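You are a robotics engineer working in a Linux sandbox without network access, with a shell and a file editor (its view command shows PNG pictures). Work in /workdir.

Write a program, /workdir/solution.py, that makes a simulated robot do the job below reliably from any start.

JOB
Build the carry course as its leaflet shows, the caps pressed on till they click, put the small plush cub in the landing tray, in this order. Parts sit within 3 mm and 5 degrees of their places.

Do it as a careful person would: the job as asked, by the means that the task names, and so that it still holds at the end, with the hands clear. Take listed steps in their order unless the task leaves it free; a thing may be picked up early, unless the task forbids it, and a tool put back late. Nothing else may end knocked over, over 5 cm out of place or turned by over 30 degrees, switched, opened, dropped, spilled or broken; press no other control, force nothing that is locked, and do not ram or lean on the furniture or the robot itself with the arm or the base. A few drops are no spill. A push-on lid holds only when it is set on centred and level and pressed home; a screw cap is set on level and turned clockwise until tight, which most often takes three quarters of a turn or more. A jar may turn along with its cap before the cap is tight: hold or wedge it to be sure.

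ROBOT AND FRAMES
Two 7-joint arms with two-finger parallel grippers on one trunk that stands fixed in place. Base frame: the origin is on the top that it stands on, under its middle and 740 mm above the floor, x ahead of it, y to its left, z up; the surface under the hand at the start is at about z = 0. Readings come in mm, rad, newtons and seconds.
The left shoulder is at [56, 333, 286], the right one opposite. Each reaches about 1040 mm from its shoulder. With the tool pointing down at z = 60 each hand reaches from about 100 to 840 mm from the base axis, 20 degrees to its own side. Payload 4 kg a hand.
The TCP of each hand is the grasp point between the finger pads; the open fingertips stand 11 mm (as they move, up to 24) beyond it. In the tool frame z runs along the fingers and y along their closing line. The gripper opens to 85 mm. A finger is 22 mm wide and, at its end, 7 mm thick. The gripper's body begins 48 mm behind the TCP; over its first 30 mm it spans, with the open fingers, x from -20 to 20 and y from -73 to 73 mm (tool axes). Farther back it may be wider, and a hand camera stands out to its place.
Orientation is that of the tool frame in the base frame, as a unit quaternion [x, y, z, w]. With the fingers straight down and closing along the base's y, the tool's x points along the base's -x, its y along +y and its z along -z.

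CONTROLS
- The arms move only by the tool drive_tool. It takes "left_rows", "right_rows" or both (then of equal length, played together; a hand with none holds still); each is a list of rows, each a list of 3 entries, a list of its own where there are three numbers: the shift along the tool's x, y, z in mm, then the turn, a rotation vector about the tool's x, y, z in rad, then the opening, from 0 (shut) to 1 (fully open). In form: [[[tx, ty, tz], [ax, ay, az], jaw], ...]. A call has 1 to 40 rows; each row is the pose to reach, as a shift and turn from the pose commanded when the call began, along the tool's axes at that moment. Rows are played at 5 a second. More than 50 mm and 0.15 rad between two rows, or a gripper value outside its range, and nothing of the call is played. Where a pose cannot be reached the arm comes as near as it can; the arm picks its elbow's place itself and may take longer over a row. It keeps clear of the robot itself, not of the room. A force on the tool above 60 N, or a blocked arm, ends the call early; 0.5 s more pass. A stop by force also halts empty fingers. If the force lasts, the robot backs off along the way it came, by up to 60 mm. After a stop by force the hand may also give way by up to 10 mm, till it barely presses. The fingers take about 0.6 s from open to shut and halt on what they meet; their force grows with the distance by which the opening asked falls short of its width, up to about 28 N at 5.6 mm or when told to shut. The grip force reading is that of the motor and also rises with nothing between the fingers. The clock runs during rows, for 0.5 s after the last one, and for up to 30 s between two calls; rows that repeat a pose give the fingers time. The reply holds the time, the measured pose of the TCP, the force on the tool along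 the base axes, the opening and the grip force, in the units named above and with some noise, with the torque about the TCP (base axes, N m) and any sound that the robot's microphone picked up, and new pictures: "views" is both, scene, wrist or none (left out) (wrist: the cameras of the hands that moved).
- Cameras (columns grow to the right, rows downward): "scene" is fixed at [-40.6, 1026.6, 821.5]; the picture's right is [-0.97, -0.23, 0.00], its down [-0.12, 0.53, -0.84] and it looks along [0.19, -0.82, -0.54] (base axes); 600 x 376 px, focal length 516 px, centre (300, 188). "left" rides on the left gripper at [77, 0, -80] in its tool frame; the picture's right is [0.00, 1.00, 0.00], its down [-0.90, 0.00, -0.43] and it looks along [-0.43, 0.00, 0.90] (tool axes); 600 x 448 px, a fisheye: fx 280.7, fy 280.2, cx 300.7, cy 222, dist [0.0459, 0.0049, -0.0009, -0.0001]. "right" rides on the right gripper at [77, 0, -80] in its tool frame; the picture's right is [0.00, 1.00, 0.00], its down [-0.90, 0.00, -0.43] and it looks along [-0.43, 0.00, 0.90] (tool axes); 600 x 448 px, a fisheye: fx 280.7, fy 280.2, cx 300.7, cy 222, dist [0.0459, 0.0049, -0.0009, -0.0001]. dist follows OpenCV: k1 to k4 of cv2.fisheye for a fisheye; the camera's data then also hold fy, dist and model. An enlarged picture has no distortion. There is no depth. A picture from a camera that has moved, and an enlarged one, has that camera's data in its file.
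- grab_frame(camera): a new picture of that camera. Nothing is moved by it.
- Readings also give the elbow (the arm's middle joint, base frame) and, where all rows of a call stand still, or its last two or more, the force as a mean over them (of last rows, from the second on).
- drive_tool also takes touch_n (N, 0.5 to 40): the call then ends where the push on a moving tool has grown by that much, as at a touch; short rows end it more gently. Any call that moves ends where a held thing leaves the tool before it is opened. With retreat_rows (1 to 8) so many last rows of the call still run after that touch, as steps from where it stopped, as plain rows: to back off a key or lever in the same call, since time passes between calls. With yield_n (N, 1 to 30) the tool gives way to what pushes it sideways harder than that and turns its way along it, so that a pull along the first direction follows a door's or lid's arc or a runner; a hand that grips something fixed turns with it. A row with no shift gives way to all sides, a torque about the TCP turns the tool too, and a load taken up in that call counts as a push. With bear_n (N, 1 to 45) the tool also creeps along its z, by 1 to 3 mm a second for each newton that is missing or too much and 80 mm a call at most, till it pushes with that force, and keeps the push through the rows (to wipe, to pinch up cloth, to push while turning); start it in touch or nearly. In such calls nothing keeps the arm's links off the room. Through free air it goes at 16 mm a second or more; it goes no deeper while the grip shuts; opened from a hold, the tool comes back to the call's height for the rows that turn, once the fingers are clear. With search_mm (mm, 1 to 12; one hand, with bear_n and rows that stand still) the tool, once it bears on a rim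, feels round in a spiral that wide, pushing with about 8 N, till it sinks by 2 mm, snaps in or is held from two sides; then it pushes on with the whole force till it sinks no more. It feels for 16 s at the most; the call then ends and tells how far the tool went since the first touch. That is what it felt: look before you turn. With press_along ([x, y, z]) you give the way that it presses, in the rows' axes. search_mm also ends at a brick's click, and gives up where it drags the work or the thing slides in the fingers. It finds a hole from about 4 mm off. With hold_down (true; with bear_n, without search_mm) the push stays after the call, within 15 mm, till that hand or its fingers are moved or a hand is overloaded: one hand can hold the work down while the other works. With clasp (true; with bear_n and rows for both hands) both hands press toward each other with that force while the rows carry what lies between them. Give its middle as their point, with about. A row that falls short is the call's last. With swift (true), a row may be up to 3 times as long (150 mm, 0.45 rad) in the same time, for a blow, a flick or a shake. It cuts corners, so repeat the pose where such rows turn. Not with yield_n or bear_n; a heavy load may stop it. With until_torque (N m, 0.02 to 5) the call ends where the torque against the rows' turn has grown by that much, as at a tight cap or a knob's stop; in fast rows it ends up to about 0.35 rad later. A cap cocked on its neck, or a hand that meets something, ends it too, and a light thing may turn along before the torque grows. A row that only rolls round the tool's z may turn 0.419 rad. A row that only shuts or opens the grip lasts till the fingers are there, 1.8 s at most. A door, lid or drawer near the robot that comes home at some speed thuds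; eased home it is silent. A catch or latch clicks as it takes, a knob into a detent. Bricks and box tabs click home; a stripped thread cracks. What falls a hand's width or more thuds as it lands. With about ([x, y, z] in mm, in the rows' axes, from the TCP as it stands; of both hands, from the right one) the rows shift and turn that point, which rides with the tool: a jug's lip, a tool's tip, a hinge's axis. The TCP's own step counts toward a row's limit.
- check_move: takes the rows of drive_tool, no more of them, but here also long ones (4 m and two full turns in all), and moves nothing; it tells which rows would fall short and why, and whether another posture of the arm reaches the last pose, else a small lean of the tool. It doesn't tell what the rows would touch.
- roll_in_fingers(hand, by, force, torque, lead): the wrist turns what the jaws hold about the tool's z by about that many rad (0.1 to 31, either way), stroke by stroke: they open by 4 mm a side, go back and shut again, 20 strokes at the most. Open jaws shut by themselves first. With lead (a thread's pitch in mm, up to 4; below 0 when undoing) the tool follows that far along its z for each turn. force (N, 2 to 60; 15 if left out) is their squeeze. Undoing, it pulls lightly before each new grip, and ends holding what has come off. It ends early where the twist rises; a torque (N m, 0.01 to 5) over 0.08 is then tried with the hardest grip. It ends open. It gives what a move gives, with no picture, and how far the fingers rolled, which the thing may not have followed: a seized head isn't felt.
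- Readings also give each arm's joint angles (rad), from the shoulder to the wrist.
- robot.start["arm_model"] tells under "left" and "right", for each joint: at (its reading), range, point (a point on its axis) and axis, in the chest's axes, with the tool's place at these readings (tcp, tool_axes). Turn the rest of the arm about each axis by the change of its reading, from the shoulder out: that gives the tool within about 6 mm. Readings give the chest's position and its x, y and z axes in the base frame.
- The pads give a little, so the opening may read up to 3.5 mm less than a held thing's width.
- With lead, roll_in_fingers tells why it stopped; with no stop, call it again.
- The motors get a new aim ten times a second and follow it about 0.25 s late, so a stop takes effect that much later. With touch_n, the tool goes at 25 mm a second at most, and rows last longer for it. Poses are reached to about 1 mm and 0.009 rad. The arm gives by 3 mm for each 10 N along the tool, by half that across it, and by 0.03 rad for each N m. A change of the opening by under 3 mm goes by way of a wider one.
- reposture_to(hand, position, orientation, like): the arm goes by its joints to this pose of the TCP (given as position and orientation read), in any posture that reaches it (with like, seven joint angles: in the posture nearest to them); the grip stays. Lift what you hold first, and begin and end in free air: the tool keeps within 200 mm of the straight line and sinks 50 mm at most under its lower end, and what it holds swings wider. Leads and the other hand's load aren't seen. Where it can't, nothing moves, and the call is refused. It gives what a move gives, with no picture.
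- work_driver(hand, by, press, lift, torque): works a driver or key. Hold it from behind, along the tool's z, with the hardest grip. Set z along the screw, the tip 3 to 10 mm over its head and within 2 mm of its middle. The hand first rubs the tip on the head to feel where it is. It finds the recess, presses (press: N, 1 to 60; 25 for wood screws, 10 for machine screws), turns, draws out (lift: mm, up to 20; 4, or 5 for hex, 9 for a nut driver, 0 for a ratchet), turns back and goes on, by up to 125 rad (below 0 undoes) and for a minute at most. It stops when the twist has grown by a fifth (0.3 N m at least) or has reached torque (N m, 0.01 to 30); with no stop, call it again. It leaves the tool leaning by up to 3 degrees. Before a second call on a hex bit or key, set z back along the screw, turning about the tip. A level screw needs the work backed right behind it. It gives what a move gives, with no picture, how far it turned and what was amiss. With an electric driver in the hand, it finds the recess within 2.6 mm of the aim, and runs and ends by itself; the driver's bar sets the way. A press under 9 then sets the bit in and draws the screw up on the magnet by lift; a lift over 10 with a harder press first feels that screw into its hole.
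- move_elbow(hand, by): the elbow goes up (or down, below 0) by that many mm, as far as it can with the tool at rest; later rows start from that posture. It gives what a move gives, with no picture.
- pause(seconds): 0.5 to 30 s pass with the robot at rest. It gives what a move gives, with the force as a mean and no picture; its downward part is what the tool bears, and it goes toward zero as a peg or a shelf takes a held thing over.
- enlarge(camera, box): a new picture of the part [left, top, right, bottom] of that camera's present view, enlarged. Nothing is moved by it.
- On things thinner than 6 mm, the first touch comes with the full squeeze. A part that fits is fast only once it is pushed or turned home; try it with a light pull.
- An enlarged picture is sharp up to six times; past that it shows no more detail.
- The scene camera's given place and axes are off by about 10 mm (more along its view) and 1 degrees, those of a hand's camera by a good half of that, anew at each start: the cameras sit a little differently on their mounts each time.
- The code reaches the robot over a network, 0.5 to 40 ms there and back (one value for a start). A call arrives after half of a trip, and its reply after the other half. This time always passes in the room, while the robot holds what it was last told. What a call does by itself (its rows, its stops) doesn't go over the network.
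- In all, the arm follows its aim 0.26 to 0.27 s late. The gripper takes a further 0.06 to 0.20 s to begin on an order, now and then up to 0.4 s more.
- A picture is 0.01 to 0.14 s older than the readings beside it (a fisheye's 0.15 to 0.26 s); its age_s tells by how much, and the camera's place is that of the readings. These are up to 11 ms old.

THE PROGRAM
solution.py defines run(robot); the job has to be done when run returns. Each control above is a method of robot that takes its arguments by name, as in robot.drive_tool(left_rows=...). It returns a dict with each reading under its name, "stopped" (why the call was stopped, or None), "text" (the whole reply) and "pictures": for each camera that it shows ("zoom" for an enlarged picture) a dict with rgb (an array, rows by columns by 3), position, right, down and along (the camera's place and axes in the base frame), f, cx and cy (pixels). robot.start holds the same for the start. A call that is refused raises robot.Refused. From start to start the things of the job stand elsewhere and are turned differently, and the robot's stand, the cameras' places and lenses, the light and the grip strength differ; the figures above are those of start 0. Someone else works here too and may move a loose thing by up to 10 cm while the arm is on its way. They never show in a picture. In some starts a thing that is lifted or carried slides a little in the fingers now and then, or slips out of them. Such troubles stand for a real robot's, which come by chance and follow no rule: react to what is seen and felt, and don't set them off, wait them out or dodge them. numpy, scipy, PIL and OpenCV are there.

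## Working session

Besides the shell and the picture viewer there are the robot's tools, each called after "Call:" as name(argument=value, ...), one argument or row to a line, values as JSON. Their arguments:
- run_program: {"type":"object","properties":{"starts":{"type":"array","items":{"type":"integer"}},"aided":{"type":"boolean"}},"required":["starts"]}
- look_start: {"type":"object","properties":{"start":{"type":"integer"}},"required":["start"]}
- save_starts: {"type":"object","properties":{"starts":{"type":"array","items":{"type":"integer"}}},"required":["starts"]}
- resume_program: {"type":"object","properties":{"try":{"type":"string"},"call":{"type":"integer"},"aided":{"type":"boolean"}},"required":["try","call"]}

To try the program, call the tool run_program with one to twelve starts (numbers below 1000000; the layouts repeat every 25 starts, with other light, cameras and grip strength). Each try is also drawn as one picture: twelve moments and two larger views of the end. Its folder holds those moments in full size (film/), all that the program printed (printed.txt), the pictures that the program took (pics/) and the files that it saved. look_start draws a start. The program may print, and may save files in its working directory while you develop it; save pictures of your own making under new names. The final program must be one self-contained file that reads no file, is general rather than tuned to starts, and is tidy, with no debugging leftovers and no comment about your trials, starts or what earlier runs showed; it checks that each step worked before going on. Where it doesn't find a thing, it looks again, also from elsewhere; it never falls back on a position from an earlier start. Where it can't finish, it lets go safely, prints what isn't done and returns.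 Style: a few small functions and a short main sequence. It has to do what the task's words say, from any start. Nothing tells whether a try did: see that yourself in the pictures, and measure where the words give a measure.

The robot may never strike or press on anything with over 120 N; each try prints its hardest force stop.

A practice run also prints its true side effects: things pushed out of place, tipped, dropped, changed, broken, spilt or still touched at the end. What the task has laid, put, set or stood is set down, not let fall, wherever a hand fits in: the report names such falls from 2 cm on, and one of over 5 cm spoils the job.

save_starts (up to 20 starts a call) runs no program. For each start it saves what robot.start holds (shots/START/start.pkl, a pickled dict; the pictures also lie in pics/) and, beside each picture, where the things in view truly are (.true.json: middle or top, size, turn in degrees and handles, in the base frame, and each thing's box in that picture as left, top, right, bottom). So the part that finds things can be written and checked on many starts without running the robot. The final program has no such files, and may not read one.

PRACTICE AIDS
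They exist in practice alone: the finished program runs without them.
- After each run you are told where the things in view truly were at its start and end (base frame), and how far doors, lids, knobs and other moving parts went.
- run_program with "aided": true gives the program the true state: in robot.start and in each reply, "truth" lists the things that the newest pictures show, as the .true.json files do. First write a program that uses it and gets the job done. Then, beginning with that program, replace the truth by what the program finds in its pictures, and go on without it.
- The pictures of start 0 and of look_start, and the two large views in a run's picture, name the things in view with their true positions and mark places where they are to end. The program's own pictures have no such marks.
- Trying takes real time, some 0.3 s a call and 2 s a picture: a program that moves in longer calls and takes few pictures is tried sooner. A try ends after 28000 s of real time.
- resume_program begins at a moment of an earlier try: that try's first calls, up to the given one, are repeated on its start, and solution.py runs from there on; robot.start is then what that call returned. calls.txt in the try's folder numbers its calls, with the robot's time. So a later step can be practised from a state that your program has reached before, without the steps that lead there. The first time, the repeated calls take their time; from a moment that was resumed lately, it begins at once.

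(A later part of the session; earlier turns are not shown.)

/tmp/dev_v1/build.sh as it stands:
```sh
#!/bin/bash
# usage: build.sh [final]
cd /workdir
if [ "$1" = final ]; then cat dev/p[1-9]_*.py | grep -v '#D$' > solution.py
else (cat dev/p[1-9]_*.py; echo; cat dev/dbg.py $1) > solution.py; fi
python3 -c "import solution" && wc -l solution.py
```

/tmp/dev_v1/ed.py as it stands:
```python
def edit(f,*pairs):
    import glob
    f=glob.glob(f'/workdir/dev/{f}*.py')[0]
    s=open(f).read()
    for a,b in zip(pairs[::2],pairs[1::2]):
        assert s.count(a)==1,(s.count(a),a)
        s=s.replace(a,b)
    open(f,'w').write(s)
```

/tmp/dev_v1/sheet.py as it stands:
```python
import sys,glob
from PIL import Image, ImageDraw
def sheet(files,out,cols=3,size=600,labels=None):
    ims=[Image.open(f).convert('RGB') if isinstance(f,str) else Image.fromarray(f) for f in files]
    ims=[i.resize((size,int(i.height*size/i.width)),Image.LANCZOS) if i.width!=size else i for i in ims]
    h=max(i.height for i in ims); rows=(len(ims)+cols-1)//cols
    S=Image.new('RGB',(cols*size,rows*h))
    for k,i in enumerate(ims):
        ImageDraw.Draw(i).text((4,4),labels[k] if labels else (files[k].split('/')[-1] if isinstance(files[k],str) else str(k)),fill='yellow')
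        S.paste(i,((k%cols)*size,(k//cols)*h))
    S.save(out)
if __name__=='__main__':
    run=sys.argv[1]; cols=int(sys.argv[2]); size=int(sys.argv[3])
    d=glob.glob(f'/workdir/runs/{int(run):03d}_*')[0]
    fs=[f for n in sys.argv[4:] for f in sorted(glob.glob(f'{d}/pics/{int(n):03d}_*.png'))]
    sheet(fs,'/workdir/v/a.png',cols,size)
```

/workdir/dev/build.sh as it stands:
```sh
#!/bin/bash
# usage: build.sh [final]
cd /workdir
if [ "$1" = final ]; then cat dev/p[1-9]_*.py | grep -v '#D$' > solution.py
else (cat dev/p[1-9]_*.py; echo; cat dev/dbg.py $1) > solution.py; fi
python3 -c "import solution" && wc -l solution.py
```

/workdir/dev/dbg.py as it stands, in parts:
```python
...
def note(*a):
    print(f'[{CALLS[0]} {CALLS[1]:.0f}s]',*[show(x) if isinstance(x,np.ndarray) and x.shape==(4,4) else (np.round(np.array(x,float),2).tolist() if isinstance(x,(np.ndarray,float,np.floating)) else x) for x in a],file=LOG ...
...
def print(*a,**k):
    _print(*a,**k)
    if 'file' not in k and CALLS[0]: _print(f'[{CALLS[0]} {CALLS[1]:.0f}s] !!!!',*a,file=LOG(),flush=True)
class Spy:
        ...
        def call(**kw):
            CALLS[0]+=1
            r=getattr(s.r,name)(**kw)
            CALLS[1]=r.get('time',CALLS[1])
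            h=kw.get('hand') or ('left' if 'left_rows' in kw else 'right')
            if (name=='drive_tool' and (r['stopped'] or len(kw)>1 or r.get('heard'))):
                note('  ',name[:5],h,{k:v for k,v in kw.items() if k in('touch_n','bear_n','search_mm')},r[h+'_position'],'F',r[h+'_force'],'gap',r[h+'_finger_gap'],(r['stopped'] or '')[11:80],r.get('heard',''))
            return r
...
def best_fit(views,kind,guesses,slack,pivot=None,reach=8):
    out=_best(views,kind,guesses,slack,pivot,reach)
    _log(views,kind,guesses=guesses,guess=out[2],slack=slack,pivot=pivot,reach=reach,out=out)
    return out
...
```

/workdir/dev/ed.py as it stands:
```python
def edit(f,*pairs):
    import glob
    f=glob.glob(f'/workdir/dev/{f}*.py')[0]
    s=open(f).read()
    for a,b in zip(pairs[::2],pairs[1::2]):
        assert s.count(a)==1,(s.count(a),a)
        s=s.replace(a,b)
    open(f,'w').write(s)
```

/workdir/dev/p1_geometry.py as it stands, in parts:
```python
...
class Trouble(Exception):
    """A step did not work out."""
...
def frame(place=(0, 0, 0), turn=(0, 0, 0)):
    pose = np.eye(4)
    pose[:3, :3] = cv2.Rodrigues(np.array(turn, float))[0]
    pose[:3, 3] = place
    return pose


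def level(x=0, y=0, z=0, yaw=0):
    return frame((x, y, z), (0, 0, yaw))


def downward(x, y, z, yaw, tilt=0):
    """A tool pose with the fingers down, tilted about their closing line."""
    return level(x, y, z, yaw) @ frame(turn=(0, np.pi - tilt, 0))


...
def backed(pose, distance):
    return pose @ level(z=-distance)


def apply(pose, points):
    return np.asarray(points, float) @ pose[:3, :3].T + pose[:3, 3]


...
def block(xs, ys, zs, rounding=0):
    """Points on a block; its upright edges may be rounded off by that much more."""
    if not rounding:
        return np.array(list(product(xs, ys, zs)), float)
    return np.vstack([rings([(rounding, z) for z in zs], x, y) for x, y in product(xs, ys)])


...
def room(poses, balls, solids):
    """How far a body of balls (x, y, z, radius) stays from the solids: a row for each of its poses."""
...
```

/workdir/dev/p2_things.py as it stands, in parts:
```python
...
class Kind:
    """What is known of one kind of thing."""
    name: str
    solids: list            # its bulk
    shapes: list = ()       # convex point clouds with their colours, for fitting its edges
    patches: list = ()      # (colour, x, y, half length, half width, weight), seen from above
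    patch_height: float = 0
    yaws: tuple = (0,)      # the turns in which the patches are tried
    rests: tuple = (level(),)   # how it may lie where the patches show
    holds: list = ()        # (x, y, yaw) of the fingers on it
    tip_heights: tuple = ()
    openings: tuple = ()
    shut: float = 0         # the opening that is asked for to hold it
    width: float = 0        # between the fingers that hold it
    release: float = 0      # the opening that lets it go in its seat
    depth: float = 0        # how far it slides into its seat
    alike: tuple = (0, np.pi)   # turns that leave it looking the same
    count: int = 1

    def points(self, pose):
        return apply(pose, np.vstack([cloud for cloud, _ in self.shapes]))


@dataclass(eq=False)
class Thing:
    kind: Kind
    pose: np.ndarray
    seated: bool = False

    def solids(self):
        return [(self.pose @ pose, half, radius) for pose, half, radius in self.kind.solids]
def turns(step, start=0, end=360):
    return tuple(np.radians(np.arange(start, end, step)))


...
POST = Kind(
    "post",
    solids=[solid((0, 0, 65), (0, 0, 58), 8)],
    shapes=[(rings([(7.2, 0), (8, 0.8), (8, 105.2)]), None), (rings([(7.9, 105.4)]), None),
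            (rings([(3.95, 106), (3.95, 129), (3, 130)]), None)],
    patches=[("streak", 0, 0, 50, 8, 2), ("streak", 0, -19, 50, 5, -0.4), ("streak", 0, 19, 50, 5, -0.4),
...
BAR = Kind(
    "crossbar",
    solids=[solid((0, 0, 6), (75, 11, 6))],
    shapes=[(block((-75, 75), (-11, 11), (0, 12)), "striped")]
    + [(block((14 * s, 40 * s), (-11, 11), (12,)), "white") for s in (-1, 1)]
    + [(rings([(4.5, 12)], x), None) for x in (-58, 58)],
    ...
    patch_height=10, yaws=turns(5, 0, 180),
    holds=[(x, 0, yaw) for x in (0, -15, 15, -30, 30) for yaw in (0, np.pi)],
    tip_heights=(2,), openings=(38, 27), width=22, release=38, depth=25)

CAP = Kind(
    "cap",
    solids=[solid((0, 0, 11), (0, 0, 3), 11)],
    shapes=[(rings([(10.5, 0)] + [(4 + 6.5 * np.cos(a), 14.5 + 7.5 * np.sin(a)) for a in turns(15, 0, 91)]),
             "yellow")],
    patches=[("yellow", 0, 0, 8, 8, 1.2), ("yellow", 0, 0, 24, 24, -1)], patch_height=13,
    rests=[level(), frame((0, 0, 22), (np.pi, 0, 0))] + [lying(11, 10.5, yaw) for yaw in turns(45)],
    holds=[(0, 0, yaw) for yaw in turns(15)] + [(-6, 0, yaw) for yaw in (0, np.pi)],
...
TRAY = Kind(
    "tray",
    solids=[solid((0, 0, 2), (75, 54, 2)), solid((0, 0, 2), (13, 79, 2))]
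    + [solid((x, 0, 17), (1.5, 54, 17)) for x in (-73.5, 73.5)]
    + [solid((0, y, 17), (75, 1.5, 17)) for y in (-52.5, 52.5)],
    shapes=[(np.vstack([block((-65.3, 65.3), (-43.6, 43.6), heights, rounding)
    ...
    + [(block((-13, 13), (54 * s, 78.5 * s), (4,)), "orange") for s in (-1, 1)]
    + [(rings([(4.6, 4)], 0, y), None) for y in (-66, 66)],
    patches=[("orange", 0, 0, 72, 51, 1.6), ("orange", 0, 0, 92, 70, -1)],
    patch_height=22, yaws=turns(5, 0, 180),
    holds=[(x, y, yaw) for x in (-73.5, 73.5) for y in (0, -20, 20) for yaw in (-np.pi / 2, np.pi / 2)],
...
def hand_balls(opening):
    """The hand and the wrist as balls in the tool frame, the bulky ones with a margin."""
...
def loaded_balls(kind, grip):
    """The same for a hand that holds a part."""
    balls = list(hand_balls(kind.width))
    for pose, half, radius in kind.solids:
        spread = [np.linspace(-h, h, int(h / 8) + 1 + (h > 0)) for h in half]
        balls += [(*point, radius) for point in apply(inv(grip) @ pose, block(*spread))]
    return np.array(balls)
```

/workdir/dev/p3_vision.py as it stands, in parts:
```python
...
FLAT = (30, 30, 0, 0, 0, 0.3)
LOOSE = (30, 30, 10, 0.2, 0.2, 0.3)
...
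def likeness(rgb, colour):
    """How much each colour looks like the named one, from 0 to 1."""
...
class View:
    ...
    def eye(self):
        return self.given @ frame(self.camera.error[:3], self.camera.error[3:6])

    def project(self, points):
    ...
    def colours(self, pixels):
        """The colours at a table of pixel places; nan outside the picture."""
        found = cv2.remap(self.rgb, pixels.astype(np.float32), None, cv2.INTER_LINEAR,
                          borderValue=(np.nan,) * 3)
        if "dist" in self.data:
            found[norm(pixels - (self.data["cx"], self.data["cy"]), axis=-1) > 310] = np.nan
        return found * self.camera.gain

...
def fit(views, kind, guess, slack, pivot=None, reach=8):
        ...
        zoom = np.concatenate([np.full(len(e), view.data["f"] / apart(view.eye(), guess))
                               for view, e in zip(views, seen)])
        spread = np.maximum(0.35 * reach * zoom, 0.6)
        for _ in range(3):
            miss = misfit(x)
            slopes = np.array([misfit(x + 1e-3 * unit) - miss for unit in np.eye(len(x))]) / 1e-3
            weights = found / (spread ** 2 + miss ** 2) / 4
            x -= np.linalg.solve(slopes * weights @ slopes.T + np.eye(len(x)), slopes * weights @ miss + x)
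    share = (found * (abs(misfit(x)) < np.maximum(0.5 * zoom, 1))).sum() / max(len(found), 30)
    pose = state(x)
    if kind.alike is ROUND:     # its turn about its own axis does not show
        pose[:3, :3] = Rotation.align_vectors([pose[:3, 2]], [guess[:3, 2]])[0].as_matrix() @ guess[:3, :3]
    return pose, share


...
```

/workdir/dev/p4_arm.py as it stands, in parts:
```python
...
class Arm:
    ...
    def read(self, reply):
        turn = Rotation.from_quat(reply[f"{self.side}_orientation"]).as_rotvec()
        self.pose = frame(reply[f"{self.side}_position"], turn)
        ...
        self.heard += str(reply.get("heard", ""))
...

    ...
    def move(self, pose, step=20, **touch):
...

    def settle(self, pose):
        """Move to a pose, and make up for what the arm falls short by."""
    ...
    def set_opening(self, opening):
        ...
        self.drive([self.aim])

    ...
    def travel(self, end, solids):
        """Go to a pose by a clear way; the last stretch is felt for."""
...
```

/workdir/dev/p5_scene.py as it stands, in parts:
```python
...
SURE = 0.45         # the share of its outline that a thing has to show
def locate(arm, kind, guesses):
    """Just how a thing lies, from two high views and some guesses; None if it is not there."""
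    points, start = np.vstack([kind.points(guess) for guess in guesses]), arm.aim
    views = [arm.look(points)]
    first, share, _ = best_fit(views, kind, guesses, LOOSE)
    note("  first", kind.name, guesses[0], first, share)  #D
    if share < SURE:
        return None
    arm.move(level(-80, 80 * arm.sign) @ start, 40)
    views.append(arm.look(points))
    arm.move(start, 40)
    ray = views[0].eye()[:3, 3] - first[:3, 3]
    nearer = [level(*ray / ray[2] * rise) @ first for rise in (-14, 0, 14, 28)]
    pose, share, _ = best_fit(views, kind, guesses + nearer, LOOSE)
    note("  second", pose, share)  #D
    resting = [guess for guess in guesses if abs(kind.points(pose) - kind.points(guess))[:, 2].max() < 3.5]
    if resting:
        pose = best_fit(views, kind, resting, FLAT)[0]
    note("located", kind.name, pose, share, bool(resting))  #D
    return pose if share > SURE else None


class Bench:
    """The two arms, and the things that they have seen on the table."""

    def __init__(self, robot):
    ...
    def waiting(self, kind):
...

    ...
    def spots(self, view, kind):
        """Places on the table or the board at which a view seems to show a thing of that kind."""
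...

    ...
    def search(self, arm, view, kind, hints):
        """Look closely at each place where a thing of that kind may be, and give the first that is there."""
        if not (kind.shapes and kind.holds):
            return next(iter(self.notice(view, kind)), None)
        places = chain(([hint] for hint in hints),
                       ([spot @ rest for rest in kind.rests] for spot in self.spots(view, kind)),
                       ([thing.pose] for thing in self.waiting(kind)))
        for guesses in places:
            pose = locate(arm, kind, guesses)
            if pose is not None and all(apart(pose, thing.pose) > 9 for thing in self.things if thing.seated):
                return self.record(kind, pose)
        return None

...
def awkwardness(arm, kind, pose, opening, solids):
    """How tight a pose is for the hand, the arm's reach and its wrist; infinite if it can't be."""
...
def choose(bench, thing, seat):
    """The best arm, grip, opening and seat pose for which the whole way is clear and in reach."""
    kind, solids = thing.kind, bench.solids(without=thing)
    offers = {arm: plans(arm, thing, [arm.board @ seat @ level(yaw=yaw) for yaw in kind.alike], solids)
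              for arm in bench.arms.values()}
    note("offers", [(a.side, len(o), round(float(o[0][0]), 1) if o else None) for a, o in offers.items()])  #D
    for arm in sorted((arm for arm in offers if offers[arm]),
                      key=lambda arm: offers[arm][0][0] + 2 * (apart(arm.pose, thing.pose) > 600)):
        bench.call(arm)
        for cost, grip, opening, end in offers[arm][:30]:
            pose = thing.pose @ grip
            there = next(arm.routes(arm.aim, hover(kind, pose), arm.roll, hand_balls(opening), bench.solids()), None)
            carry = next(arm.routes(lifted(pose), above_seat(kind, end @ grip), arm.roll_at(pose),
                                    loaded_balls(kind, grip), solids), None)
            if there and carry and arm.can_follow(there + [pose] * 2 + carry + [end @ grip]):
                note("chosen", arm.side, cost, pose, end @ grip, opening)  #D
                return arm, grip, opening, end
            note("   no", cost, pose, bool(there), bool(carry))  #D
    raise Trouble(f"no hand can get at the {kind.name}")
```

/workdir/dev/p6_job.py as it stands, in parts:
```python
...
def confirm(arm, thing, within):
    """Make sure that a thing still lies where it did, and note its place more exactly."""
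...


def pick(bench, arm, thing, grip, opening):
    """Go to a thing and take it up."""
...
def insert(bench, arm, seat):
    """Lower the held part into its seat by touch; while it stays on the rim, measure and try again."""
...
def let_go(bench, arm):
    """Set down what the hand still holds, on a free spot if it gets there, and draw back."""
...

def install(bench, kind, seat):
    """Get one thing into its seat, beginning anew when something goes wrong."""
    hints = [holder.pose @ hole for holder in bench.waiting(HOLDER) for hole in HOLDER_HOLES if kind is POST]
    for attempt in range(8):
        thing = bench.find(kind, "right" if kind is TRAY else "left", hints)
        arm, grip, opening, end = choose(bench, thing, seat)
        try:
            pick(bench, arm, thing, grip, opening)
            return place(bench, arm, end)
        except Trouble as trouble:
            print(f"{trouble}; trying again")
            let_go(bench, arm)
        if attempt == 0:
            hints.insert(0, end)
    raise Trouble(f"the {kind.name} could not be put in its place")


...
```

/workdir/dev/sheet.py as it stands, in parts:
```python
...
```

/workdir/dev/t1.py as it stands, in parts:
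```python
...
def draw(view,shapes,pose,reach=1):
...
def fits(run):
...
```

```bash
cd /workdir; cat runs/014_start25/log.txt | cut -c1-190 | grep -v "touch_n': 8" | head -150
```

```text
[10 20s] sight leaflet (513.0,-12.0,0.0 y-0.0 t0.0)
[12 22s] sight board (325.0,7.0,0.0 y-0.0 t0.0)
[30 42s] calibrated right (321.0,0.3,0.0 y0.2 t0.0) 0.9 [2.53, 0.25, 12.12, -1.5, 1.43, -5.15, -5.73] [1.62, 1.76, 1.9]
[38 57s] sight leaflet (507.0,-15.0,0.0 y-2.0 t0.0)
[40 59s] sight board (320.5,-0.3,0.0 y-0.4 t0.0)
[58 79s] calibrated left (320.2,0.6,0.0 y-0.2 t0.0) 0.88 [0.36, -1.71, 10.71, -1.13, 2.08, -1.8, -2.75] [1.36, 1.49, 1.58]
[64 86s] sight post holder (401.7,291.0,0.0 y89.9 t0.0)
[66 87s] sight crossbar (83.8,143.9,0.0 y148.9 t0.0)
[66 87s] sight cap (449.7,68.4,0.0 y-0.0 t0.0)
[66 87s] sight cap (298.8,325.3,0.0 y-0.0 t0.0)
[66 87s] sight cub (324.0,129.0,16.0 y96.0 t0.0)
[68 91s]   first post (401.7,259.0,4.0 y89.9 t0.0) (398.9,261.4,5.3 y89.9 t2.3) 0.78
[72 96s]   second (400.9,258.5,2.5 y89.9 t0.1) 0.8
[72 96s] located post (400.9,258.5,4.0 y89.9 t0.0) 0.8 True
[72 96s] offers [('right', 60, 2.0), ('left', 60, 0.6)]
[73 96s] chosen left 0.56 (400.9,258.5,100.0 y89.9 t0.0) (378.2,0.4,112.0 y119.8 t0.0) 38
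[79 104s] measure post (400.9,258.5,4.0 y89.9 t0.0) -> (400.0,258.4,4.0 y89.9 t0.0) 0.84
[80 106s]    drive left {'touch_n': 6} [400.0, 258.5, 170.3] F [0.7, 0.3, -0.1] gap 37.5  
[81 110s]    drive left {'touch_n': 4} [399.8, 258.6, 99.3] F [1.1, 0.1, -0.2] gap 37.5  
[83 111s] measure post (400.0,258.4,4.0 y89.9 t0.0) -> (400.2,258.5,4.0 y89.9 t0.0) 0.8
[84 112s] gripped (400.0,258.5,99.8 y89.9 t0.1) 16.2 31.6 0.18
[90 119s] measure post (378.5,0.3,66.7 y119.7 t0.2) -> (378.7,0.4,66.2 y119.7 t0.3) 0.87
[91 122s]    drive left {'touch_n': 6} [377.8, 0.8, 138.8] F [0.1, 0.8, -1.0] gap 16.2  
[91 122s] entry (378.2,0.3,112.3 y119.8 t0.2) (377.8,0.8,138.8 y119.7 t0.3)
[92 125s]    drive left {'touch_n': 6} [378.3, 0.2, 111.6] F [-0.3, -0.2, -0.2] gap 16.2 row 12 (left hand): the force on the tool changed by as much as was a 
[96 129s] measure post (378.2,0.4,16.0 y119.8 t0.0) -> (377.8,1.5,15.7 y119.8 t0.7) 0.81
[96 129s] seated (377.8,1.5,15.7 y119.8 t0.7)
[102 136s] sight crossbar (84.1,143.9,0.0 y149.0 t0.0)
[102 136s] sight cap (449.6,68.7,0.0 y-0.0 t0.0)
[102 136s] sight cap (298.9,325.3,0.0 y-0.0 t0.0)
[102 136s] sight cub (324.0,129.0,16.0 y96.0 t0.0)
[104 140s]   first post (401.7,259.0,4.0 y89.9 t0.0) (398.5,261.4,6.0 y90.0 t4.9) 0.12
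[106 141s]   first post (401.8,323.0,4.0 y89.9 t0.0) (400.0,325.5,1.7 y89.9 t1.3) 0.77
[110 145s]   second (401.0,323.2,2.5 y89.9 t0.2) 0.78
[110 145s] located post (401.0,322.7,4.0 y89.9 t0.0) 0.78 True
[110 145s] offers [('right', 60, 2.7), ('left', 60, 0.6)]
[111 145s] chosen left 0.57 (401.0,322.7,100.0 y149.9 t0.0) (262.2,0.7,112.0 y119.8 t0.0) 38
[117 153s] measure post (401.0,322.7,4.0 y89.9 t0.0) -> (400.1,322.5,4.0 y89.9 t0.0) 0.89
[118 154s]    drive left {'touch_n': 6} [400.0, 322.9, 170.2] F [-1.0, -0.3, 1.1] gap 37.6  
[119 159s]    drive left {'touch_n': 4} [399.2, 322.5, 99.0] F [0.0, 0.4, 0.7] gap 37.6  
[121 160s] measure post (400.1,322.5,4.0 y89.9 t0.0) -> (400.1,322.5,4.0 y89.9 t0.0) 0.82
[122 161s] gripped (399.6,322.6,99.4 y149.9 t0.2) 15.5 29.8 0.16
[128 170s] measure post (261.5,0.7,66.7 y59.9 t0.0) -> (261.6,1.4,66.4 y59.9 t0.2) 0.84
[129 173s]    drive left {'touch_n': 6} [262.2, 0.5, 138.7] F [0.3, 0.1, -1.4] gap 15.5  
[129 173s] entry (261.8,0.6,111.6 y119.8 t0.1) (262.2,0.5,138.7 y119.8 t0.2)
[130 176s]    drive left {'touch_n': 6} [262.1, 0.7, 111.5] F [-0.4, -0.4, 0.5] gap 15.5 row 12 (left hand): the force on the tool changed by as much as was a 
[134 180s] measure post (262.2,0.7,16.0 y59.8 t0.0) -> (261.8,1.5,16.4 y59.8 t0.7) 0.79
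[134 180s] seated (261.8,1.5,16.4 y59.8 t0.7)
[140 186s] sight crossbar (83.9,144.2,0.0 y148.9 t0.0)
[140 186s] sight cap (449.5,68.6,0.0 y-0.0 t0.0)
[140 186s] sight cap (298.8,325.6,0.0 y-0.0 t0.0)
[140 186s] sight cub (321.0,129.0,16.0 y96.0 t0.0)
[142 190s]   first crossbar (84.0,147.0,0.0 y150.0 t0.0) (82.4,143.2,-0.1 y148.9 t0.2) 0.91
[146 195s]   second (85.4,143.1,3.1 y149.3 t0.6) 0.88
[146 195s] located crossbar (85.4,143.1,3.1 y149.3 t0.6) 0.88 False
[146 195s] offers [('right', 60, 3.4), ('left', 56, 6.4)]
[151 205s] chosen right 3.4 (85.2,143.2,29.1 y-30.7 t0.6) (321.0,0.3,147.0 y-179.8 t0.0) 38
[158 214s] measure crossbar (85.4,143.1,3.1 y149.3 t0.6) -> (83.1,142.2,3.1 y149.4 t0.6) 0.73
[159 215s]    drive right {'touch_n': 6} [82.4, 142.9, 74.0] F [-0.2, -0.9, 0.4] gap 38.5  
[160 218s]    drive right {'touch_n': 4} [82.3, 142.6, 28.5] F [0.1, 0.0, 0.4] gap 38.5  
[162 219s] measure crossbar (83.1,142.2,3.1 y149.4 t0.6) -> (82.9,142.5,3.1 y149.5 t0.6) 0.54
[163 220s] gripped (82.6,142.8,28.9 y-30.5 t0.7) 21.9 30.9 0.11
[170 230s] measure crossbar (321.4,0.0,171.3 y0.1 t0.2) -> (322.0,0.2,168.2 y0.2 t0.7) 0.91
[171 232s]    drive right {'touch_n': 6} [321.6, 0.1, 177.5] F [0.3, -0.7, -0.1] gap 21.9  
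[171 232s] entry (320.9,-0.0,149.9 y-179.9 t0.7) (321.6,0.1,177.5 y-179.9 t0.4)
[172 235s]    drive right {'touch_n': 6} [320.6, 0.8, 150.0] F [-0.9, -0.2, 1.1] gap 21.9 row 13 (right hand): the force on the tool changed by as much as was  
[176 239s] measure crossbar (321.0,0.3,121.0 y0.2 t0.0) -> (321.0,0.9,121.0 y0.0 t0.1) 0.93
[176 239s] seated (321.0,0.9,121.0 y0.0 t0.1)
[184 253s] sight cap (449.7,68.4,0.0 y-0.0 t0.0)
[184 253s] sight cap (298.9,325.3,0.0 y-0.0 t0.0)
[184 253s] sight cub (321.0,126.0,16.0 y96.0 t0.0)
[186 256s]   first cap (450.0,69.0,0.0 y-0.0 t0.0) (449.5,68.0,0.6 y0.0 t2.5) 1.0
[190 261s]   second (449.4,67.8,-2.4 y0.0 t0.7) 0.98
[190 261s] located cap (449.4,68.5,0.0 y-0.0 t0.0) 0.98 True
[190 261s] offers [('right', 60, 8.6), ('left', 60, 8.8)]
[191 261s] chosen left 8.76 (449.4,68.5,28.0 y90.0 t0.0) (378.2,0.4,161.0 y179.8 t0.0) 37
[197 270s] measure cap (449.4,68.5,0.0 y-0.0 t0.0) -> (449.4,68.9,0.0 y-0.0 t0.0) 0.93
[198 271s]    drive left {'touch_n': 6} [449.9, 68.5, 73.0] F [0.7, 0.3, 1.0] gap 37.4  
[199 274s]    drive left {'touch_n': 4} [449.5, 68.5, 28.2] F [0.8, 0.3, -0.6] gap 37.4  
[201 275s] measure cap (449.4,68.9,0.0 y-0.0 t0.0) -> (449.2,69.5,0.0 y-0.0 t0.0) 0.79
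[202 276s] gripped (449.5,68.4,28.2 y89.8 t0.2) 20.9 31.1 -0.29
[208 284s] measure cap (378.2,0.6,172.1 y90.0 t0.2) -> (378.9,0.9,172.0 y90.0 t0.7) 0.77
[209 286s]    drive left {'touch_n': 6} [379.2, 0.3, 177.3] F [-0.4, 0.6, 0.2] gap 20.9  
[209 286s] entry (378.8,0.3,161.4 y179.6 t0.9) (379.2,0.3,177.3 y179.8 t0.7)
[210 288s]    drive left {'touch_n': 6} [378.8, 0.5, 161.7] F [0.1, -0.2, -0.1] gap 20.9 row 10 (left hand): the force on the tool changed by as much as was a snap
[214 292s] measure cap (378.2,0.4,133.0 y89.8 t0.0) -> (378.0,0.5,132.9 y89.8 t0.2) 0.82
[214 292s] seated (378.0,0.5,132.9 y89.8 t0.2)
[220 298s] sight cap (299.0,325.7,0.0 y-0.0 t0.0)
[220 298s] sight cub (324.0,129.0,16.0 y96.0 t0.0)
[222 301s]   first cap (300.0,324.0,0.0 y-0.0 t0.0) (296.6,326.4,-4.0 y-0.0 t3.0) 0.94
[226 304s]   second (298.4,324.4,0.8 y-0.0 t1.7) 0.86
[226 304s] located cap (297.9,324.7,0.0 y-0.0 t0.0) 0.86 True
[226 304s] offers [('right', 60, 8.4), ('left', 60, 8.4)]
[227 304s] chosen left 8.43 (300.8,324.7,29.8 y180.0 t12.0) (265.1,0.7,162.8 y179.8 t12.0) 37
[233 311s] measure cap (297.9,324.7,0.0 y-0.0 t0.0) -> (297.1,324.2,0.0 y-0.0 t0.0) 0.99
[234 313s]    drive left {'touch_n': 6} [309.3, 324.1, 73.8] F [0.2, 0.0, -0.9] gap 36.6  
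[235 316s]    drive left {'touch_n': 4} [299.8, 324.5, 29.7] F [0.4, -0.4, 0.1] gap 36.6  
[237 317s] measure cap (297.1,324.2,0.0 y-0.0 t0.0) -> (296.9,324.0,0.0 y-0.0 t0.0) 0.75
[238 318s] gripped (299.7,324.5,29.7 y179.9 t12.1) 20.7 30.7 -0.48
[244 326s] measure cap (261.8,0.5,172.4 y0.0 t0.0) -> (262.1,1.0,172.6 y0.0 t0.6) 0.84
[245 328s]    drive left {'touch_n': 6} [265.3, 0.8, 177.8] F [-1.4, 0.4, 0.0] gap 20.7  
[245 328s] entry (264.9,0.6,162.5 y179.7 t12.4) (265.3,0.8,177.8 y179.9 t12.5)
[246 330s]    drive left {'touch_n': 6} [265.2, 0.6, 162.8] F [-0.6, -0.2, 0.2] gap 20.7 row 10 (left hand): the force on the tool changed by as much as was a snap
[250 334s] measure cap (262.2,0.7,133.0 y-0.2 t0.0) -> (262.1,0.8,133.3 y-0.2 t0.1) 0.71
[250 334s] seated (262.1,0.8,133.3 y-0.2 t0.1)
[258 348s] sight tray (285.1,-397.2,0.0 y6.2 t0.0)
[258 348s] sight cub (321.0,126.0,16.0 y96.0 t0.0)
[260 351s]   first tray (291.0,-408.0,0.0 y5.0 t0.0) (289.0,-406.1,3.6 y5.5 t2.4) 0.15
[262 352s]   first tray (291.0,-387.0,0.0 y5.0 t0.0) (283.4,-391.5,-3.2 y6.1 t6.6) 0.16
[264 353s]   first tray (312.0,-390.0,0.0 y90.0 t0.0) (309.4,-394.0,-1.9 y81.3 t7.9) 0.05
[266 354s]   first tray (273.0,-399.0,0.0 y10.0 t0.0) (278.1,-400.6,-2.7 y9.9 t6.3) 0.24
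[268 355s]   first tray (255.0,-390.0,0.0 y95.0 t0.0) (256.3,-394.2,-8.5 y91.8 t10.1) 0.16
[270 357s]   first tray (273.0,-378.0,0.0 y35.0 t0.0) (276.6,-376.2,1.4 y30.6 t4.5) 0.03
[272 358s]   first tray (285.1,-397.2,0.0 y6.2 t0.0) (283.1,-399.4,-1.5 y6.6 t2.2) 0.5
[276 363s]   second (284.1,-398.2,0.1 y6.4 t1.9) 0.49
[276 363s] located tray (283.9,-398.0,0.0 y5.9 t0.0) 0.49 True
[276 363s] offers [('right', 28, 4.5), ('left', 22, 6.4)]
[277 363s] chosen right 4.49 (357.0,-390.4,33.0 y-84.1 t0.0) (321.7,-198.2,49.0 y-179.8 t0.0) 26
[283 370s] measure tray (283.9,-398.0,0.0 y5.9 t0.0) -> (282.9,-395.4,0.0 y5.9 t0.0) 0.48
[284 372s]    drive right {'touch_n': 6} [356.0, -388.2, 78.1] F [-0.2, -0.1, 0.0] gap 26.4  
[285 375s]    drive right {'touch_n': 4} [356.1, -387.7, 33.0] F [0.0, 0.3, 0.0] gap 26.4  
[287 376s] measure tray (282.9,-395.4,0.0 y5.9 t0.0) -> (282.4,-395.8,0.0 y5.7 t0.0) 0.6
[288 377s] gripped (356.3,-387.4,33.1 y-84.2 t0.2) 2.8 26.3 0.92
[294 384s] measure tray (321.3,-124.4,59.7 y-89.7 t0.2) -> (322.0,-124.3,59.8 y-89.2 t1.4) 0.62
[295 386s]    drive right {'touch_n': 6} [322.1, -198.5, 68.6] F [0.6, -0.5, -0.7] gap 2.8  
[295 386s] entry (321.7,-198.9,47.6 y179.8 t1.2) (322.1,-198.5,68.6 y180.0 t1.1)
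[296 389s]    drive right {'touch_n': 6} [321.8, -199.3, 49.5] F [0.1, 0.2, -0.9] gap 2.8 row 11 (right hand): the force on the tool changed by as much as was  
[300 393s] measure tray (321.4,-124.7,16.0 y-89.8 t0.0) -> (321.5,-125.2,16.5 y-89.7 t1.2) 0.35
[300 393s] seated (321.5,-125.2,16.5 y-89.7 t1.2)
[308 406s] sight cub (324.0,129.0,16.0 y96.0 t0.0)
[308 406s] sight cub (324.0,129.0,16.0 y96.0 t0.0)
[308 406s] offers [('right', 24, 10.6), ('left', 24, 10.8)]
[309 406s] chosen left 10.82 (325.3,117.1,56.0 y-84.0 t0.0) (319.9,-112.4,60.0 y89.8 t0.0) 85
[316 417s]    drive left {'touch_n': 6} [318.9, 113.6, 126.0] F [-0.1, -0.1, 0.1] gap 85.4  
[317 421s]    drive left {'touch_n': 4} [319.9, 114.0, 55.9] F [-0.4, 0.2, -0.7] gap 85.4  
[320 424s] gripped (319.8,114.1,56.2 y-83.8 t0.2) 22.8 3.1 0.55
[326 437s]    drive left {'touch_n': 6} [319.9, -112.4, 105.3] F [-0.5, 0.0, -0.7] gap 22.8  
[327 439s]    drive left {'touch_n': 7} [319.6, -112.5, 58.6] F [-0.2, -0.8, 1.8] gap 22.8  
[331 444s] seated (318.0,-123.0,20.0 y-84.0 t0.0)
[331 444s] !!!! The course is built and the cub lies in the tray.
```

```bash
cd /workdir; for s in 29 34 36; do echo == $s; grep -v "   drive" runs/014_start$s/log.txt | cut -c1-190 | tail -n 22; done
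```

```text
== 29
[164 214s] sight cub (321.0,126.0,16.0 y96.0 t0.0)
[166 218s]   first crossbar (319.5,0.2,121.0 y179.9 t0.0) (320.5,2.8,120.8 y-179.9 t4.4) 0.07
[168 219s]   first crossbar (264.0,417.0,0.0 y-0.0 t0.0) (263.5,418.0,-0.9 y-2.2 t0.4) 0.8
[172 224s]   second (264.6,416.3,1.5 y-2.6 t0.6) 0.78
[172 224s] located crossbar (263.9,417.1,0.0 y-2.4 t0.0) 0.78 True
[172 224s] offers [('right', 0, None), ('left', 48, 8.6)]
[173 224s] chosen left 8.6 (266.8,417.0,27.8 y177.6 t12.0) (322.4,0.2,148.8 y179.9 t12.0) 38
[179 231s] measure crossbar (263.9,417.1,0.0 y-2.4 t0.0) -> (263.8,416.2,0.0 y-2.4 t0.0) 0.99
[184 238s] measure crossbar (263.8,416.2,0.0 y-2.4 t0.0) -> (263.6,416.2,0.0 y-2.4 t0.0) 0.99
[185 239s] gripped (266.8,416.7,29.0 y177.6 t12.1) 22.0 24.0 -0.64
[191 247s] measure crossbar (313.6,-0.5,172.1 y-0.3 t0.1) -> (313.7,-0.1,172.1 y-0.4 t0.0) 0.94
[192 249s] entry (322.7,-0.2,150.0 y180.0 t11.9) (322.1,-0.5,178.5 y179.6 t11.9)
[197 256s] measure crossbar (319.5,0.2,121.0 y-0.1 t0.0) -> (319.1,-0.0,120.8 y-0.3 t0.0) 0.95
[197 256s] seated (319.1,-0.0,120.8 y-0.3 t0.0)
[203 262s] sight cap (449.0,293.0,0.0 y-0.0 t0.0)
[203 262s] sight cap (402.6,387.1,0.0 y-0.0 t0.0)
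[203 262s] sight cub (321.0,126.0,16.0 y96.0 t0.0)
[205 265s]   first cap (450.0,291.0,0.0 y-0.0 t0.0) (448.6,292.9,-1.9 y-0.0 t2.3) 0.94
[209 271s]   second (448.4,292.8,14.7 y-180.0 t1.8) 0.95
[209 271s] located cap (448.4,292.8,14.7 y-180.0 t1.8) 0.95 False
[209 271s] offers [('right', 0, None), ('left', 0, None)]
[209 271s] !!!! Stopped: no hand can get at the cap. Not done: cap, cap, tray, cub
== 34
[111 146s]   second (298.5,324.1,4.8 y89.9 t2.0) 0.82
[111 146s] located post (301.0,321.7,4.0 y89.9 t0.0) 0.82 True
[111 146s] offers [('right', 60, 2.5), ('left', 60, 1.7)]
[112 146s] chosen left 1.65 (301.0,321.7,100.0 y149.9 t0.0) (162.5,-0.4,112.0 y119.9 t0.0) 38
[118 154s] measure post (301.0,321.7,4.0 y89.9 t0.0) -> (300.6,321.4,4.0 y89.9 t0.0) 0.83
[122 161s] measure post (300.6,321.4,4.0 y89.9 t0.0) -> (300.4,321.4,4.0 y89.9 t0.0) 0.82
[123 162s] gripped (301.2,320.8,100.7 y150.0 t0.2) 16.0 22.5 0.14
[129 170s] measure post (162.3,3.1,64.4 y60.0 t0.0) -> (162.5,3.4,64.1 y60.0 t0.2) 0.88
[131 174s] entry (163.1,-1.6,113.3 y120.0 t0.3) (162.8,-1.2,140.7 y120.1 t0.2)
[135 178s] measure post (161.3,-0.2,48.1 y60.0 t0.3) -> (161.1,-0.1,48.0 y60.0 t0.4) 0.88
[137 181s] entry (163.0,-1.4,113.2 y120.0 t0.2) (162.7,-1.4,141.0 y120.1 t0.6)
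[142 188s] measure post (162.5,-0.4,16.0 y59.9 t0.0) -> (162.1,0.5,16.2 y59.9 t0.6) 0.88
[142 188s] seated (162.1,0.5,16.2 y59.9 t0.6)
[148 194s] sight crossbar (344.5,286.4,0.0 y83.6 t0.0)
[148 194s] sight cap (391.7,98.2,0.0 y-0.0 t0.0)
[148 194s] sight cap (-19.1,307.4,0.0 y-0.0 t0.0)
[148 194s] sight cub (222.0,126.0,16.0 y90.0 t0.0)
[150 198s]   first crossbar (345.0,288.0,0.0 y85.0 t0.0) (342.1,287.0,-3.6 y83.0 t2.9) 0.83
[154 202s]   second (342.2,285.9,-0.7 y83.5 t6.4) 0.88
[154 202s] located crossbar (343.6,285.5,0.0 y83.5 t0.0) 0.88 True
[154 202s] offers [('right', 0, None), ('left', 0, None)]
[154 202s] !!!! Stopped: no hand can get at the crossbar. Not done: crossbar, cap, cap, tray, cub
== 36
[142 189s] sight cap (467.0,-28.3,0.0 y-0.0 t0.0)
[142 189s] sight cub (321.0,126.0,16.0 y96.0 t0.0)
[144 194s]   first crossbar (327.0,306.0,0.0 y95.0 t0.0) (321.2,309.6,-9.4 y95.6 t6.3) 0.82
[148 198s]   second (324.1,305.6,-0.4 y96.4 t7.6) 0.88
[148 198s] located crossbar (325.7,305.6,0.0 y96.4 t0.0) 0.88 True
[148 198s] offers [('right', 60, 8.3), ('left', 60, 8.1)]
[149 198s] chosen left 8.14 (325.7,305.6,26.0 y96.4 t0.0) (320.1,-0.2,147.0 y179.8 t0.0) 38
[155 205s] measure crossbar (325.7,305.6,0.0 y96.4 t0.0) -> (324.6,305.2,0.0 y96.4 t0.0) 0.97
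[159 210s] measure crossbar (324.6,305.2,0.0 y96.4 t0.0) -> (324.8,305.5,0.0 y96.4 t0.0) 0.97
[160 211s] gripped (324.3,305.3,26.3 y96.5 t0.0) 22.1 21.3 0.49
[166 219s] measure crossbar (319.8,-0.6,170.3 y179.6 t0.3) -> (319.4,-0.9,170.3 y179.6 t0.3) 0.93
[167 221s] entry (320.6,0.1,147.2 y179.9 t0.0) (320.7,-0.3,174.7 y179.7 t0.3)
[172 228s] measure crossbar (320.1,-0.2,121.0 y179.8 t0.0) -> (319.9,-0.9,121.1 y179.6 t0.0) 0.96
[172 228s] seated (319.9,-0.9,121.1 y179.6 t0.0)
[178 234s] sight cap (399.0,220.5,0.0 y-0.0 t0.0)
[178 234s] sight cap (467.0,-28.3,0.0 y-0.0 t0.0)
[178 234s] sight cub (321.0,126.0,16.0 y96.0 t0.0)
[180 238s]   first cap (399.0,222.0,0.0 y-0.0 t0.0) (397.4,221.6,-7.9 y0.1 t4.9) 0.65
[184 242s]   second (398.9,219.7,1.0 y0.0 t2.3) 0.7
[184 242s] located cap (398.8,219.2,0.0 y-0.0 t0.0) 0.7 True
[184 242s] offers [('right', 0, None), ('left', 0, None)]
[184 242s] !!!! Stopped: no hand can get at the cap. Not done: cap, cap, tray, cub
```

```bash
cd /workdir; cat > /tmp/a.py <<'EOF'
exec(open('dev/t1.py').read())
F=[e for e in fits('014_start25') if e['kind']=='tray']
ims=[];lab=[]
for e in F[-6:]:
    v=e['views']()[-1]; ims.append(draw(v,TRAY.shapes,e['out'][0])); lab.append(f"{e['call']} {e['out'][1]:.2f}")
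sheet(ims,'v/a.png',3,500,lab)
v=F[-4]['views']()[0]; p=F[-4]['out'][0]
for pt in ((0,0,4),(0,70,4),(74,0,34),(0,52,34),(40,20,4)):
    c=v.colours(v.project(apply(p,[[pt]]))); print(pt,c,cv2.cvtColor(c,cv2.COLOR_RGB2HSV),likeness(c,'orange'))
EOF
python3 /tmp/a.py
```

```text
(0, 0, 4) [[[220.79 108.41  42.27]]] [[[ 22.23   0.81 220.79]]] [[1.]]
(0, 70, 4) [[[83.56 37.56 17.93]]] [[[17.95  0.79 83.56]]] [[1.]]
(74, 0, 34) [[[182.97  90.07  23.55]]] [[[ 25.04   0.87 182.97]]] [[1.]]
(0, 52, 34) [[[211.35 105.77  37.4 ]]] [[[ 23.58   0.82 211.35]]] [[1.]]
(40, 20, 4) [[[182.57  85.34  32.7 ]]] [[[ 21.07   0.82 182.57]]] [[1.]]
```

View /workdir/v/a.png

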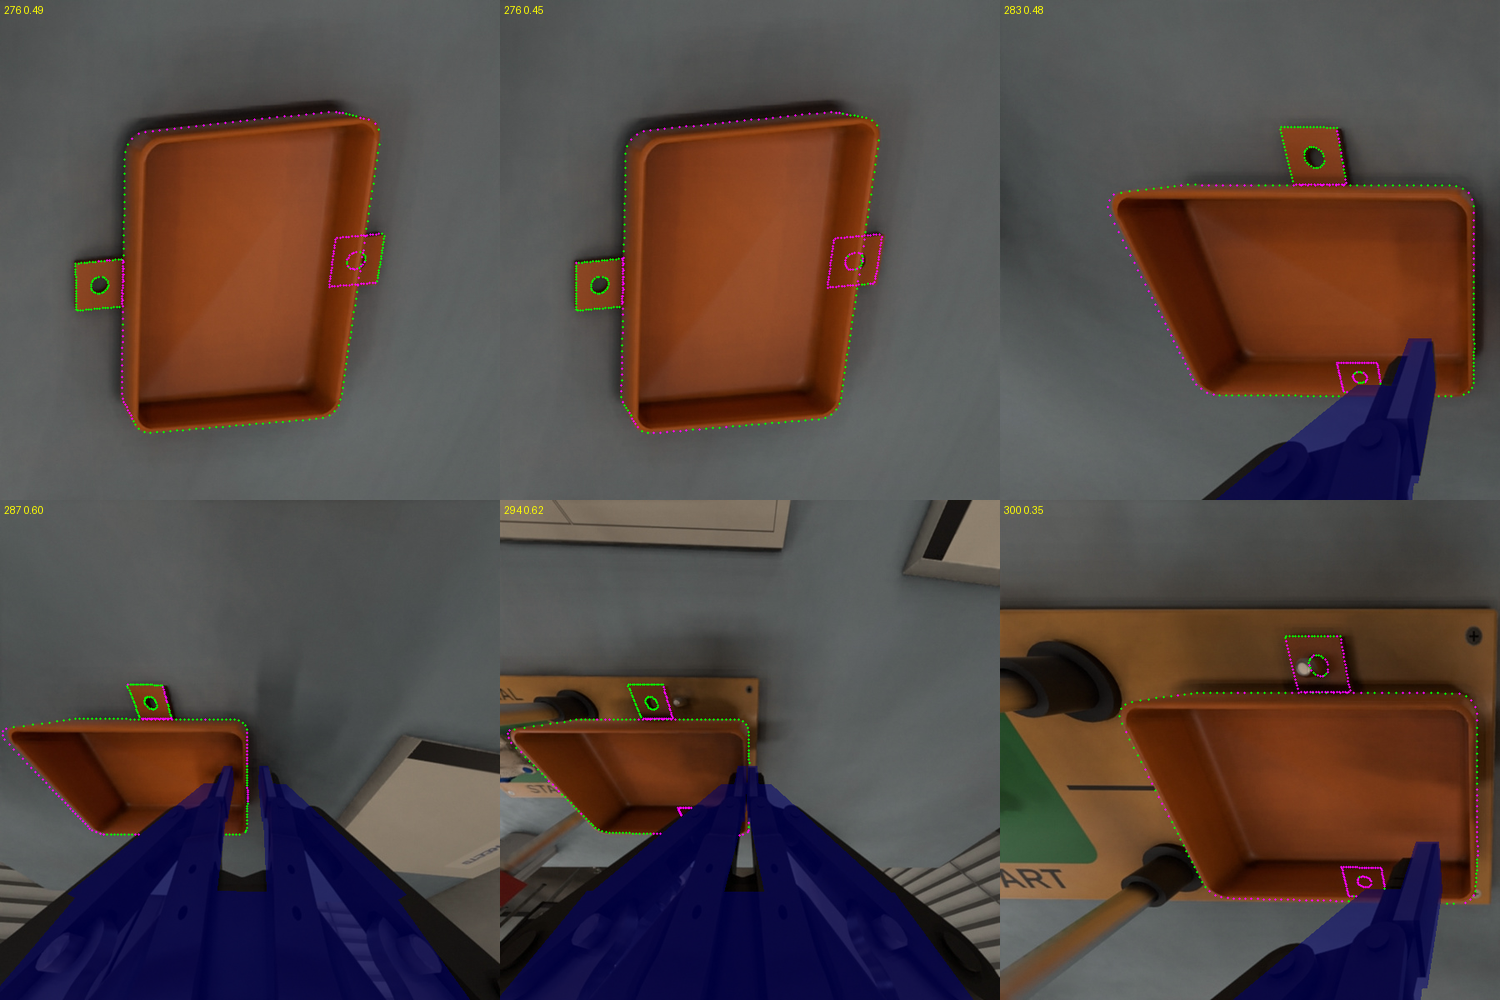

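```bash
cd /workdir; cat > /tmp/e.py <<'EOF'
import sys; sys.path.insert(0,'dev')
from ed import edit
edit('p2_','''    patches: list = ()  ''','''    shows: float = 1        # the share of these edges that it does not hide itself
    patches: list = ()  ''',
'''        return apply(pose, np.vstack([cloud for cloud, _ in self.shapes]))
''','''        return apply(pose, np.vstack([cloud for cloud, _ in self.shapes]))

    def balls(self, pose):
        """Its bulk as balls (x, y, z, radius)."""
        balls = []
        for place, half, radius in self.solids:
            spread = [np.linspace(-h, h, int(h / 8) + 1 + (h > 0)) for h in half]
            balls += [(*point, radius) for point in apply(pose @ place, block(*spread))]
        return np.array(balls)
''',
'''    balls = list(hand_balls(kind.width))
    for pose, half, radius in kind.solids:
        spread = [np.linspace(-h, h, int(h / 8) + 1 + (h > 0)) for h in half]
        balls += [(*point, radius) for point in apply(inv(grip) @ pose, block(*spread))]
    return np.array(balls)
''','''    return np.vstack([hand_balls(kind.width), kind.balls(inv(grip))])
''',
'''for y in (-66, 66)],
''','''for y in (-66, 66)],
    shows=0.65,
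''',
'rests=[level(), frame((0, 0, 22), (np.pi, 0, 0))] + [','rests=[level()] + [',
'for x in (0, -15, 15, -30, 30) for yaw in (0, np.pi)],\n    tip_heights=(2,),','for x in range(-45, 46, 15) for yaw in (0, np.pi)],\n    tip_heights=(2, 5),')
edit('p3_','/ max(len(found), 30)','/ max(len(found), 30) / kind.shows')
edit('p5_','''    ray = views[0].eye()[:3, 3] - first[:3, 3]
    nearer = [level(*ray / ray[2] * rise) @ first for rise in (-14, 0, 14, 28)]
    pose, share, _ = best_fit(views, kind, guesses + nearer, LOOSE)
    note("  second", pose, share)  #D
    resting = [guess for guess in guesses if abs(kind.points(pose) - kind.points(guess))[:, 2].max() < 3.5]
    if resting:
        pose = best_fit(views, kind, resting, FLAT)[0]
    note("located", kind.name, pose, share, bool(resting))  #D
    return pose if share > SURE else None
''','''    ray = views[0].eye()[:3, 3] - first[:3, 3]
    nearer = [level(*ray / ray[2] * rise) @ first for rise in (-14, 0, 14, 28)]
    propped, share, _ = best_fit(views, kind, guesses + nearer, LOOSE)
    resting, resting_share, _ = best_fit(views, kind, guesses, FLAT)
    note("located", kind.name, propped, share, resting, resting_share)  #D
    if resting_share > max(0.75 * share, SURE):
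        return resting
    return propped if share > SURE else None
''',
'''        places = chain(([hint] for hint in hints),
                       ([spot @ rest for rest in kind.rests] for spot in self.spots(view, kind)),
                       ([thing.pose] for thing in self.waiting(kind)))
''','''        places = chain(([hint] for hint in hints),
                       ([thing.pose] for thing in self.waiting(kind) if kind in (BAR, TRAY)),
                       ([spot @ rest for rest in kind.rests] for spot in self.spots(view, kind)),
                       ([thing.pose] for thing in self.waiting(kind) if kind in (POST, CAP)))
''',
'''    """The best arm, grip, opening and seat pose for which the whole way is clear and in reach."""''',
'''    """The best arm, grip, opening and seat pose for which the whole way is clear and in reach, if any."""''',
'''    raise Trouble(f"no hand can get at the {kind.name}")
''','''    return None


def shoves(arm, thing, solids):
    """Ways to push a thing into the open with shut fingers: (cost, first pose, last pose)."""
    balls = thing.kind.balls(thing.pose)
    middle, floor = balls.mean(0)[:2], (balls[:, 2] - balls[:, 3]).min()
    for yaw, tip, sense in product(turns(15), (3, 9), (0, np.pi)):
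        line = level(*middle, floor, yaw)
        along, aside, _ = apply(inv(line), balls[:, :3]).T
        behind = (along - balls[:, 3])[abs(aside) < 12 + balls[:, 3]].min() - 16
        first = line @ downward(behind, 0, tip + 24, sense)
        way = [level(*line[:3, 0] * distance) for distance in range(0, 56, 11)]
        free = room(way, balls, solids[1:]).min(1)
        if free.min() > min(free[0], 0) - 0.5:
            tight = max(awkwardness(arm, thing.kind, step @ first, 0, solids) for step in way)
            yield tight + 0.3 * tip - min(free[-1], 30), first, way[-1] @ first
''')
edit('p6_','''def install(bench, kind, seat):''','''def shove(bench, thing):
    """Push a thing gently out of a corner in which the fingers cannot get round it."""
    solids = bench.solids(without=thing)
    cost, first, last, arm = min(((*way, arm) for arm in bench.arms.values() for way in shoves(arm, thing, solids)),
                                 key=lambda way: way[0], default=(np.inf,) * 4)
    note("shove", cost, first, last)  #D
    if cost == np.inf:
        raise Trouble(f"no hand can get at the {thing.kind.name}")
    bench.call(arm)
    arm.set_opening(0)
    arm.travel(backed(first, 60), bench.solids())
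    confirm(arm, thing, 6)
    arm.settle(backed(first, 25))
    arm.move(backed(arm.aim, -25), 4, touch_n=4)
    arm.move(arm.aim @ inv(first) @ last, 4, touch_n=6)
    arm.move(arm.aim @ frame((0, 0, -60)), 10)


def install(bench, kind, seat):''',
'''        arm, grip, opening, end = choose(bench, thing, seat)
        try:
            pick(bench, arm, thing, grip, opening)
            return place(bench, arm, end)
        except Trouble as trouble:
            print(f"{trouble}; trying again")
            let_go(bench, arm)
        if attempt == 0:
            hints.insert(0, end)
''','''        try:
            plan = choose(bench, thing, seat)
            if plan is None:
                shove(bench, thing)
                continue
            arm, grip, opening, end = plan
            pick(bench, arm, thing, grip, opening)
            hints = [end] + hints[-2:] * (kind is POST)
            return place(bench, arm, end)
        except Trouble as trouble:
            print(f"{trouble}; trying again")
            for arm in bench.arms.values():
                let_go(bench, arm)
''')
EOF
python3 /tmp/e.py; dev/build.sh; cat dev/t4.py
```

```text
1168 solution.py
exec(open('dev/t1.py').read())
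from col import truth
class Fake:
    Refused=ValueError
    def __init__(s,n): s.start=pickle.load(open(f'shots/{n}/start.pkl','rb'))
def setup(n,robot=None):
    b=Bench(robot or Fake(n)); T=truth(n)
    bx=[t for t in T if 'cub' in t['name']][0]['centre'][0]; B=level(bx,0)
    for a in b.arms.values(): a.board=B
    b.things=[Thing(BOARD,B),Thing(HOLDER,level(bx+80,290,0,np.pi/2)),Thing(CUB,level(bx,125,16,np.pi/2))]
    b.things+=[Thing(POST,b.things[1].pose@h) for h in HOLDER_HOLES]
    for t in T:
        x,y,z=t['centre']; a=np.radians(t.get('yaw',0))
        if 'cap' in t['name']: b.things.append(Thing(CAP,level(x,y)))
        if 'bar' in t['name']: b.things.append(Thing(BAR,level(x,y,0,a+np.pi/2)))
        if 'tray' in t['name']: b.things.append(Thing(TRAY,level(x,y,0,a)))
        if 'leaf' in t['name']: b.things.append(Thing(LEAFLET,level(x,y,0,a+np.pi/2)@level(-96)))
    return b
if __name__=='__main__':
  for n in map(int,sys.argv[1:]):
    b=setup(n); print('start',n)
    for kind,seat in STEPS:
        th=b.waiting(kind)[0]; sol=b.solids(th); t=time.time(); out=[]
        for a in b.arms.values():
            P=plans(a,th,[a.board@seat@level(yaw=y) for y in kind.alike],sol); ok=None
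            lo=next(l for l in LOOKOUTS if l[0]==a.side); S=downward(*lo[1:3],HIGH,lo[3])
            for i,(c,g,o,e) in enumerate(P[:30]):
                p=th.pose@g
                r1=next(a.routes(S,hover(kind,p),a.roll_at(S),hand_balls(o),b.solids()),None)
                r2=next(a.routes(lifted(p),above_seat(kind,e@g),a.roll_at(p),loaded_balls(kind,g),sol),None)
                if r1 and r2: ok=f'{a.side[0]}{i} {c:.1f} {show(p)} o{o} h{max(q[2,3] for q in r2):.0f}'; break
            out.append(ok or f'{a.side[0]} none/{len(P)}')
        print('  ',kind.name,' | '.join(out),f'{time.time()-t:.0f}s')
        th.pose=a.board@seat; th.seated=True
```

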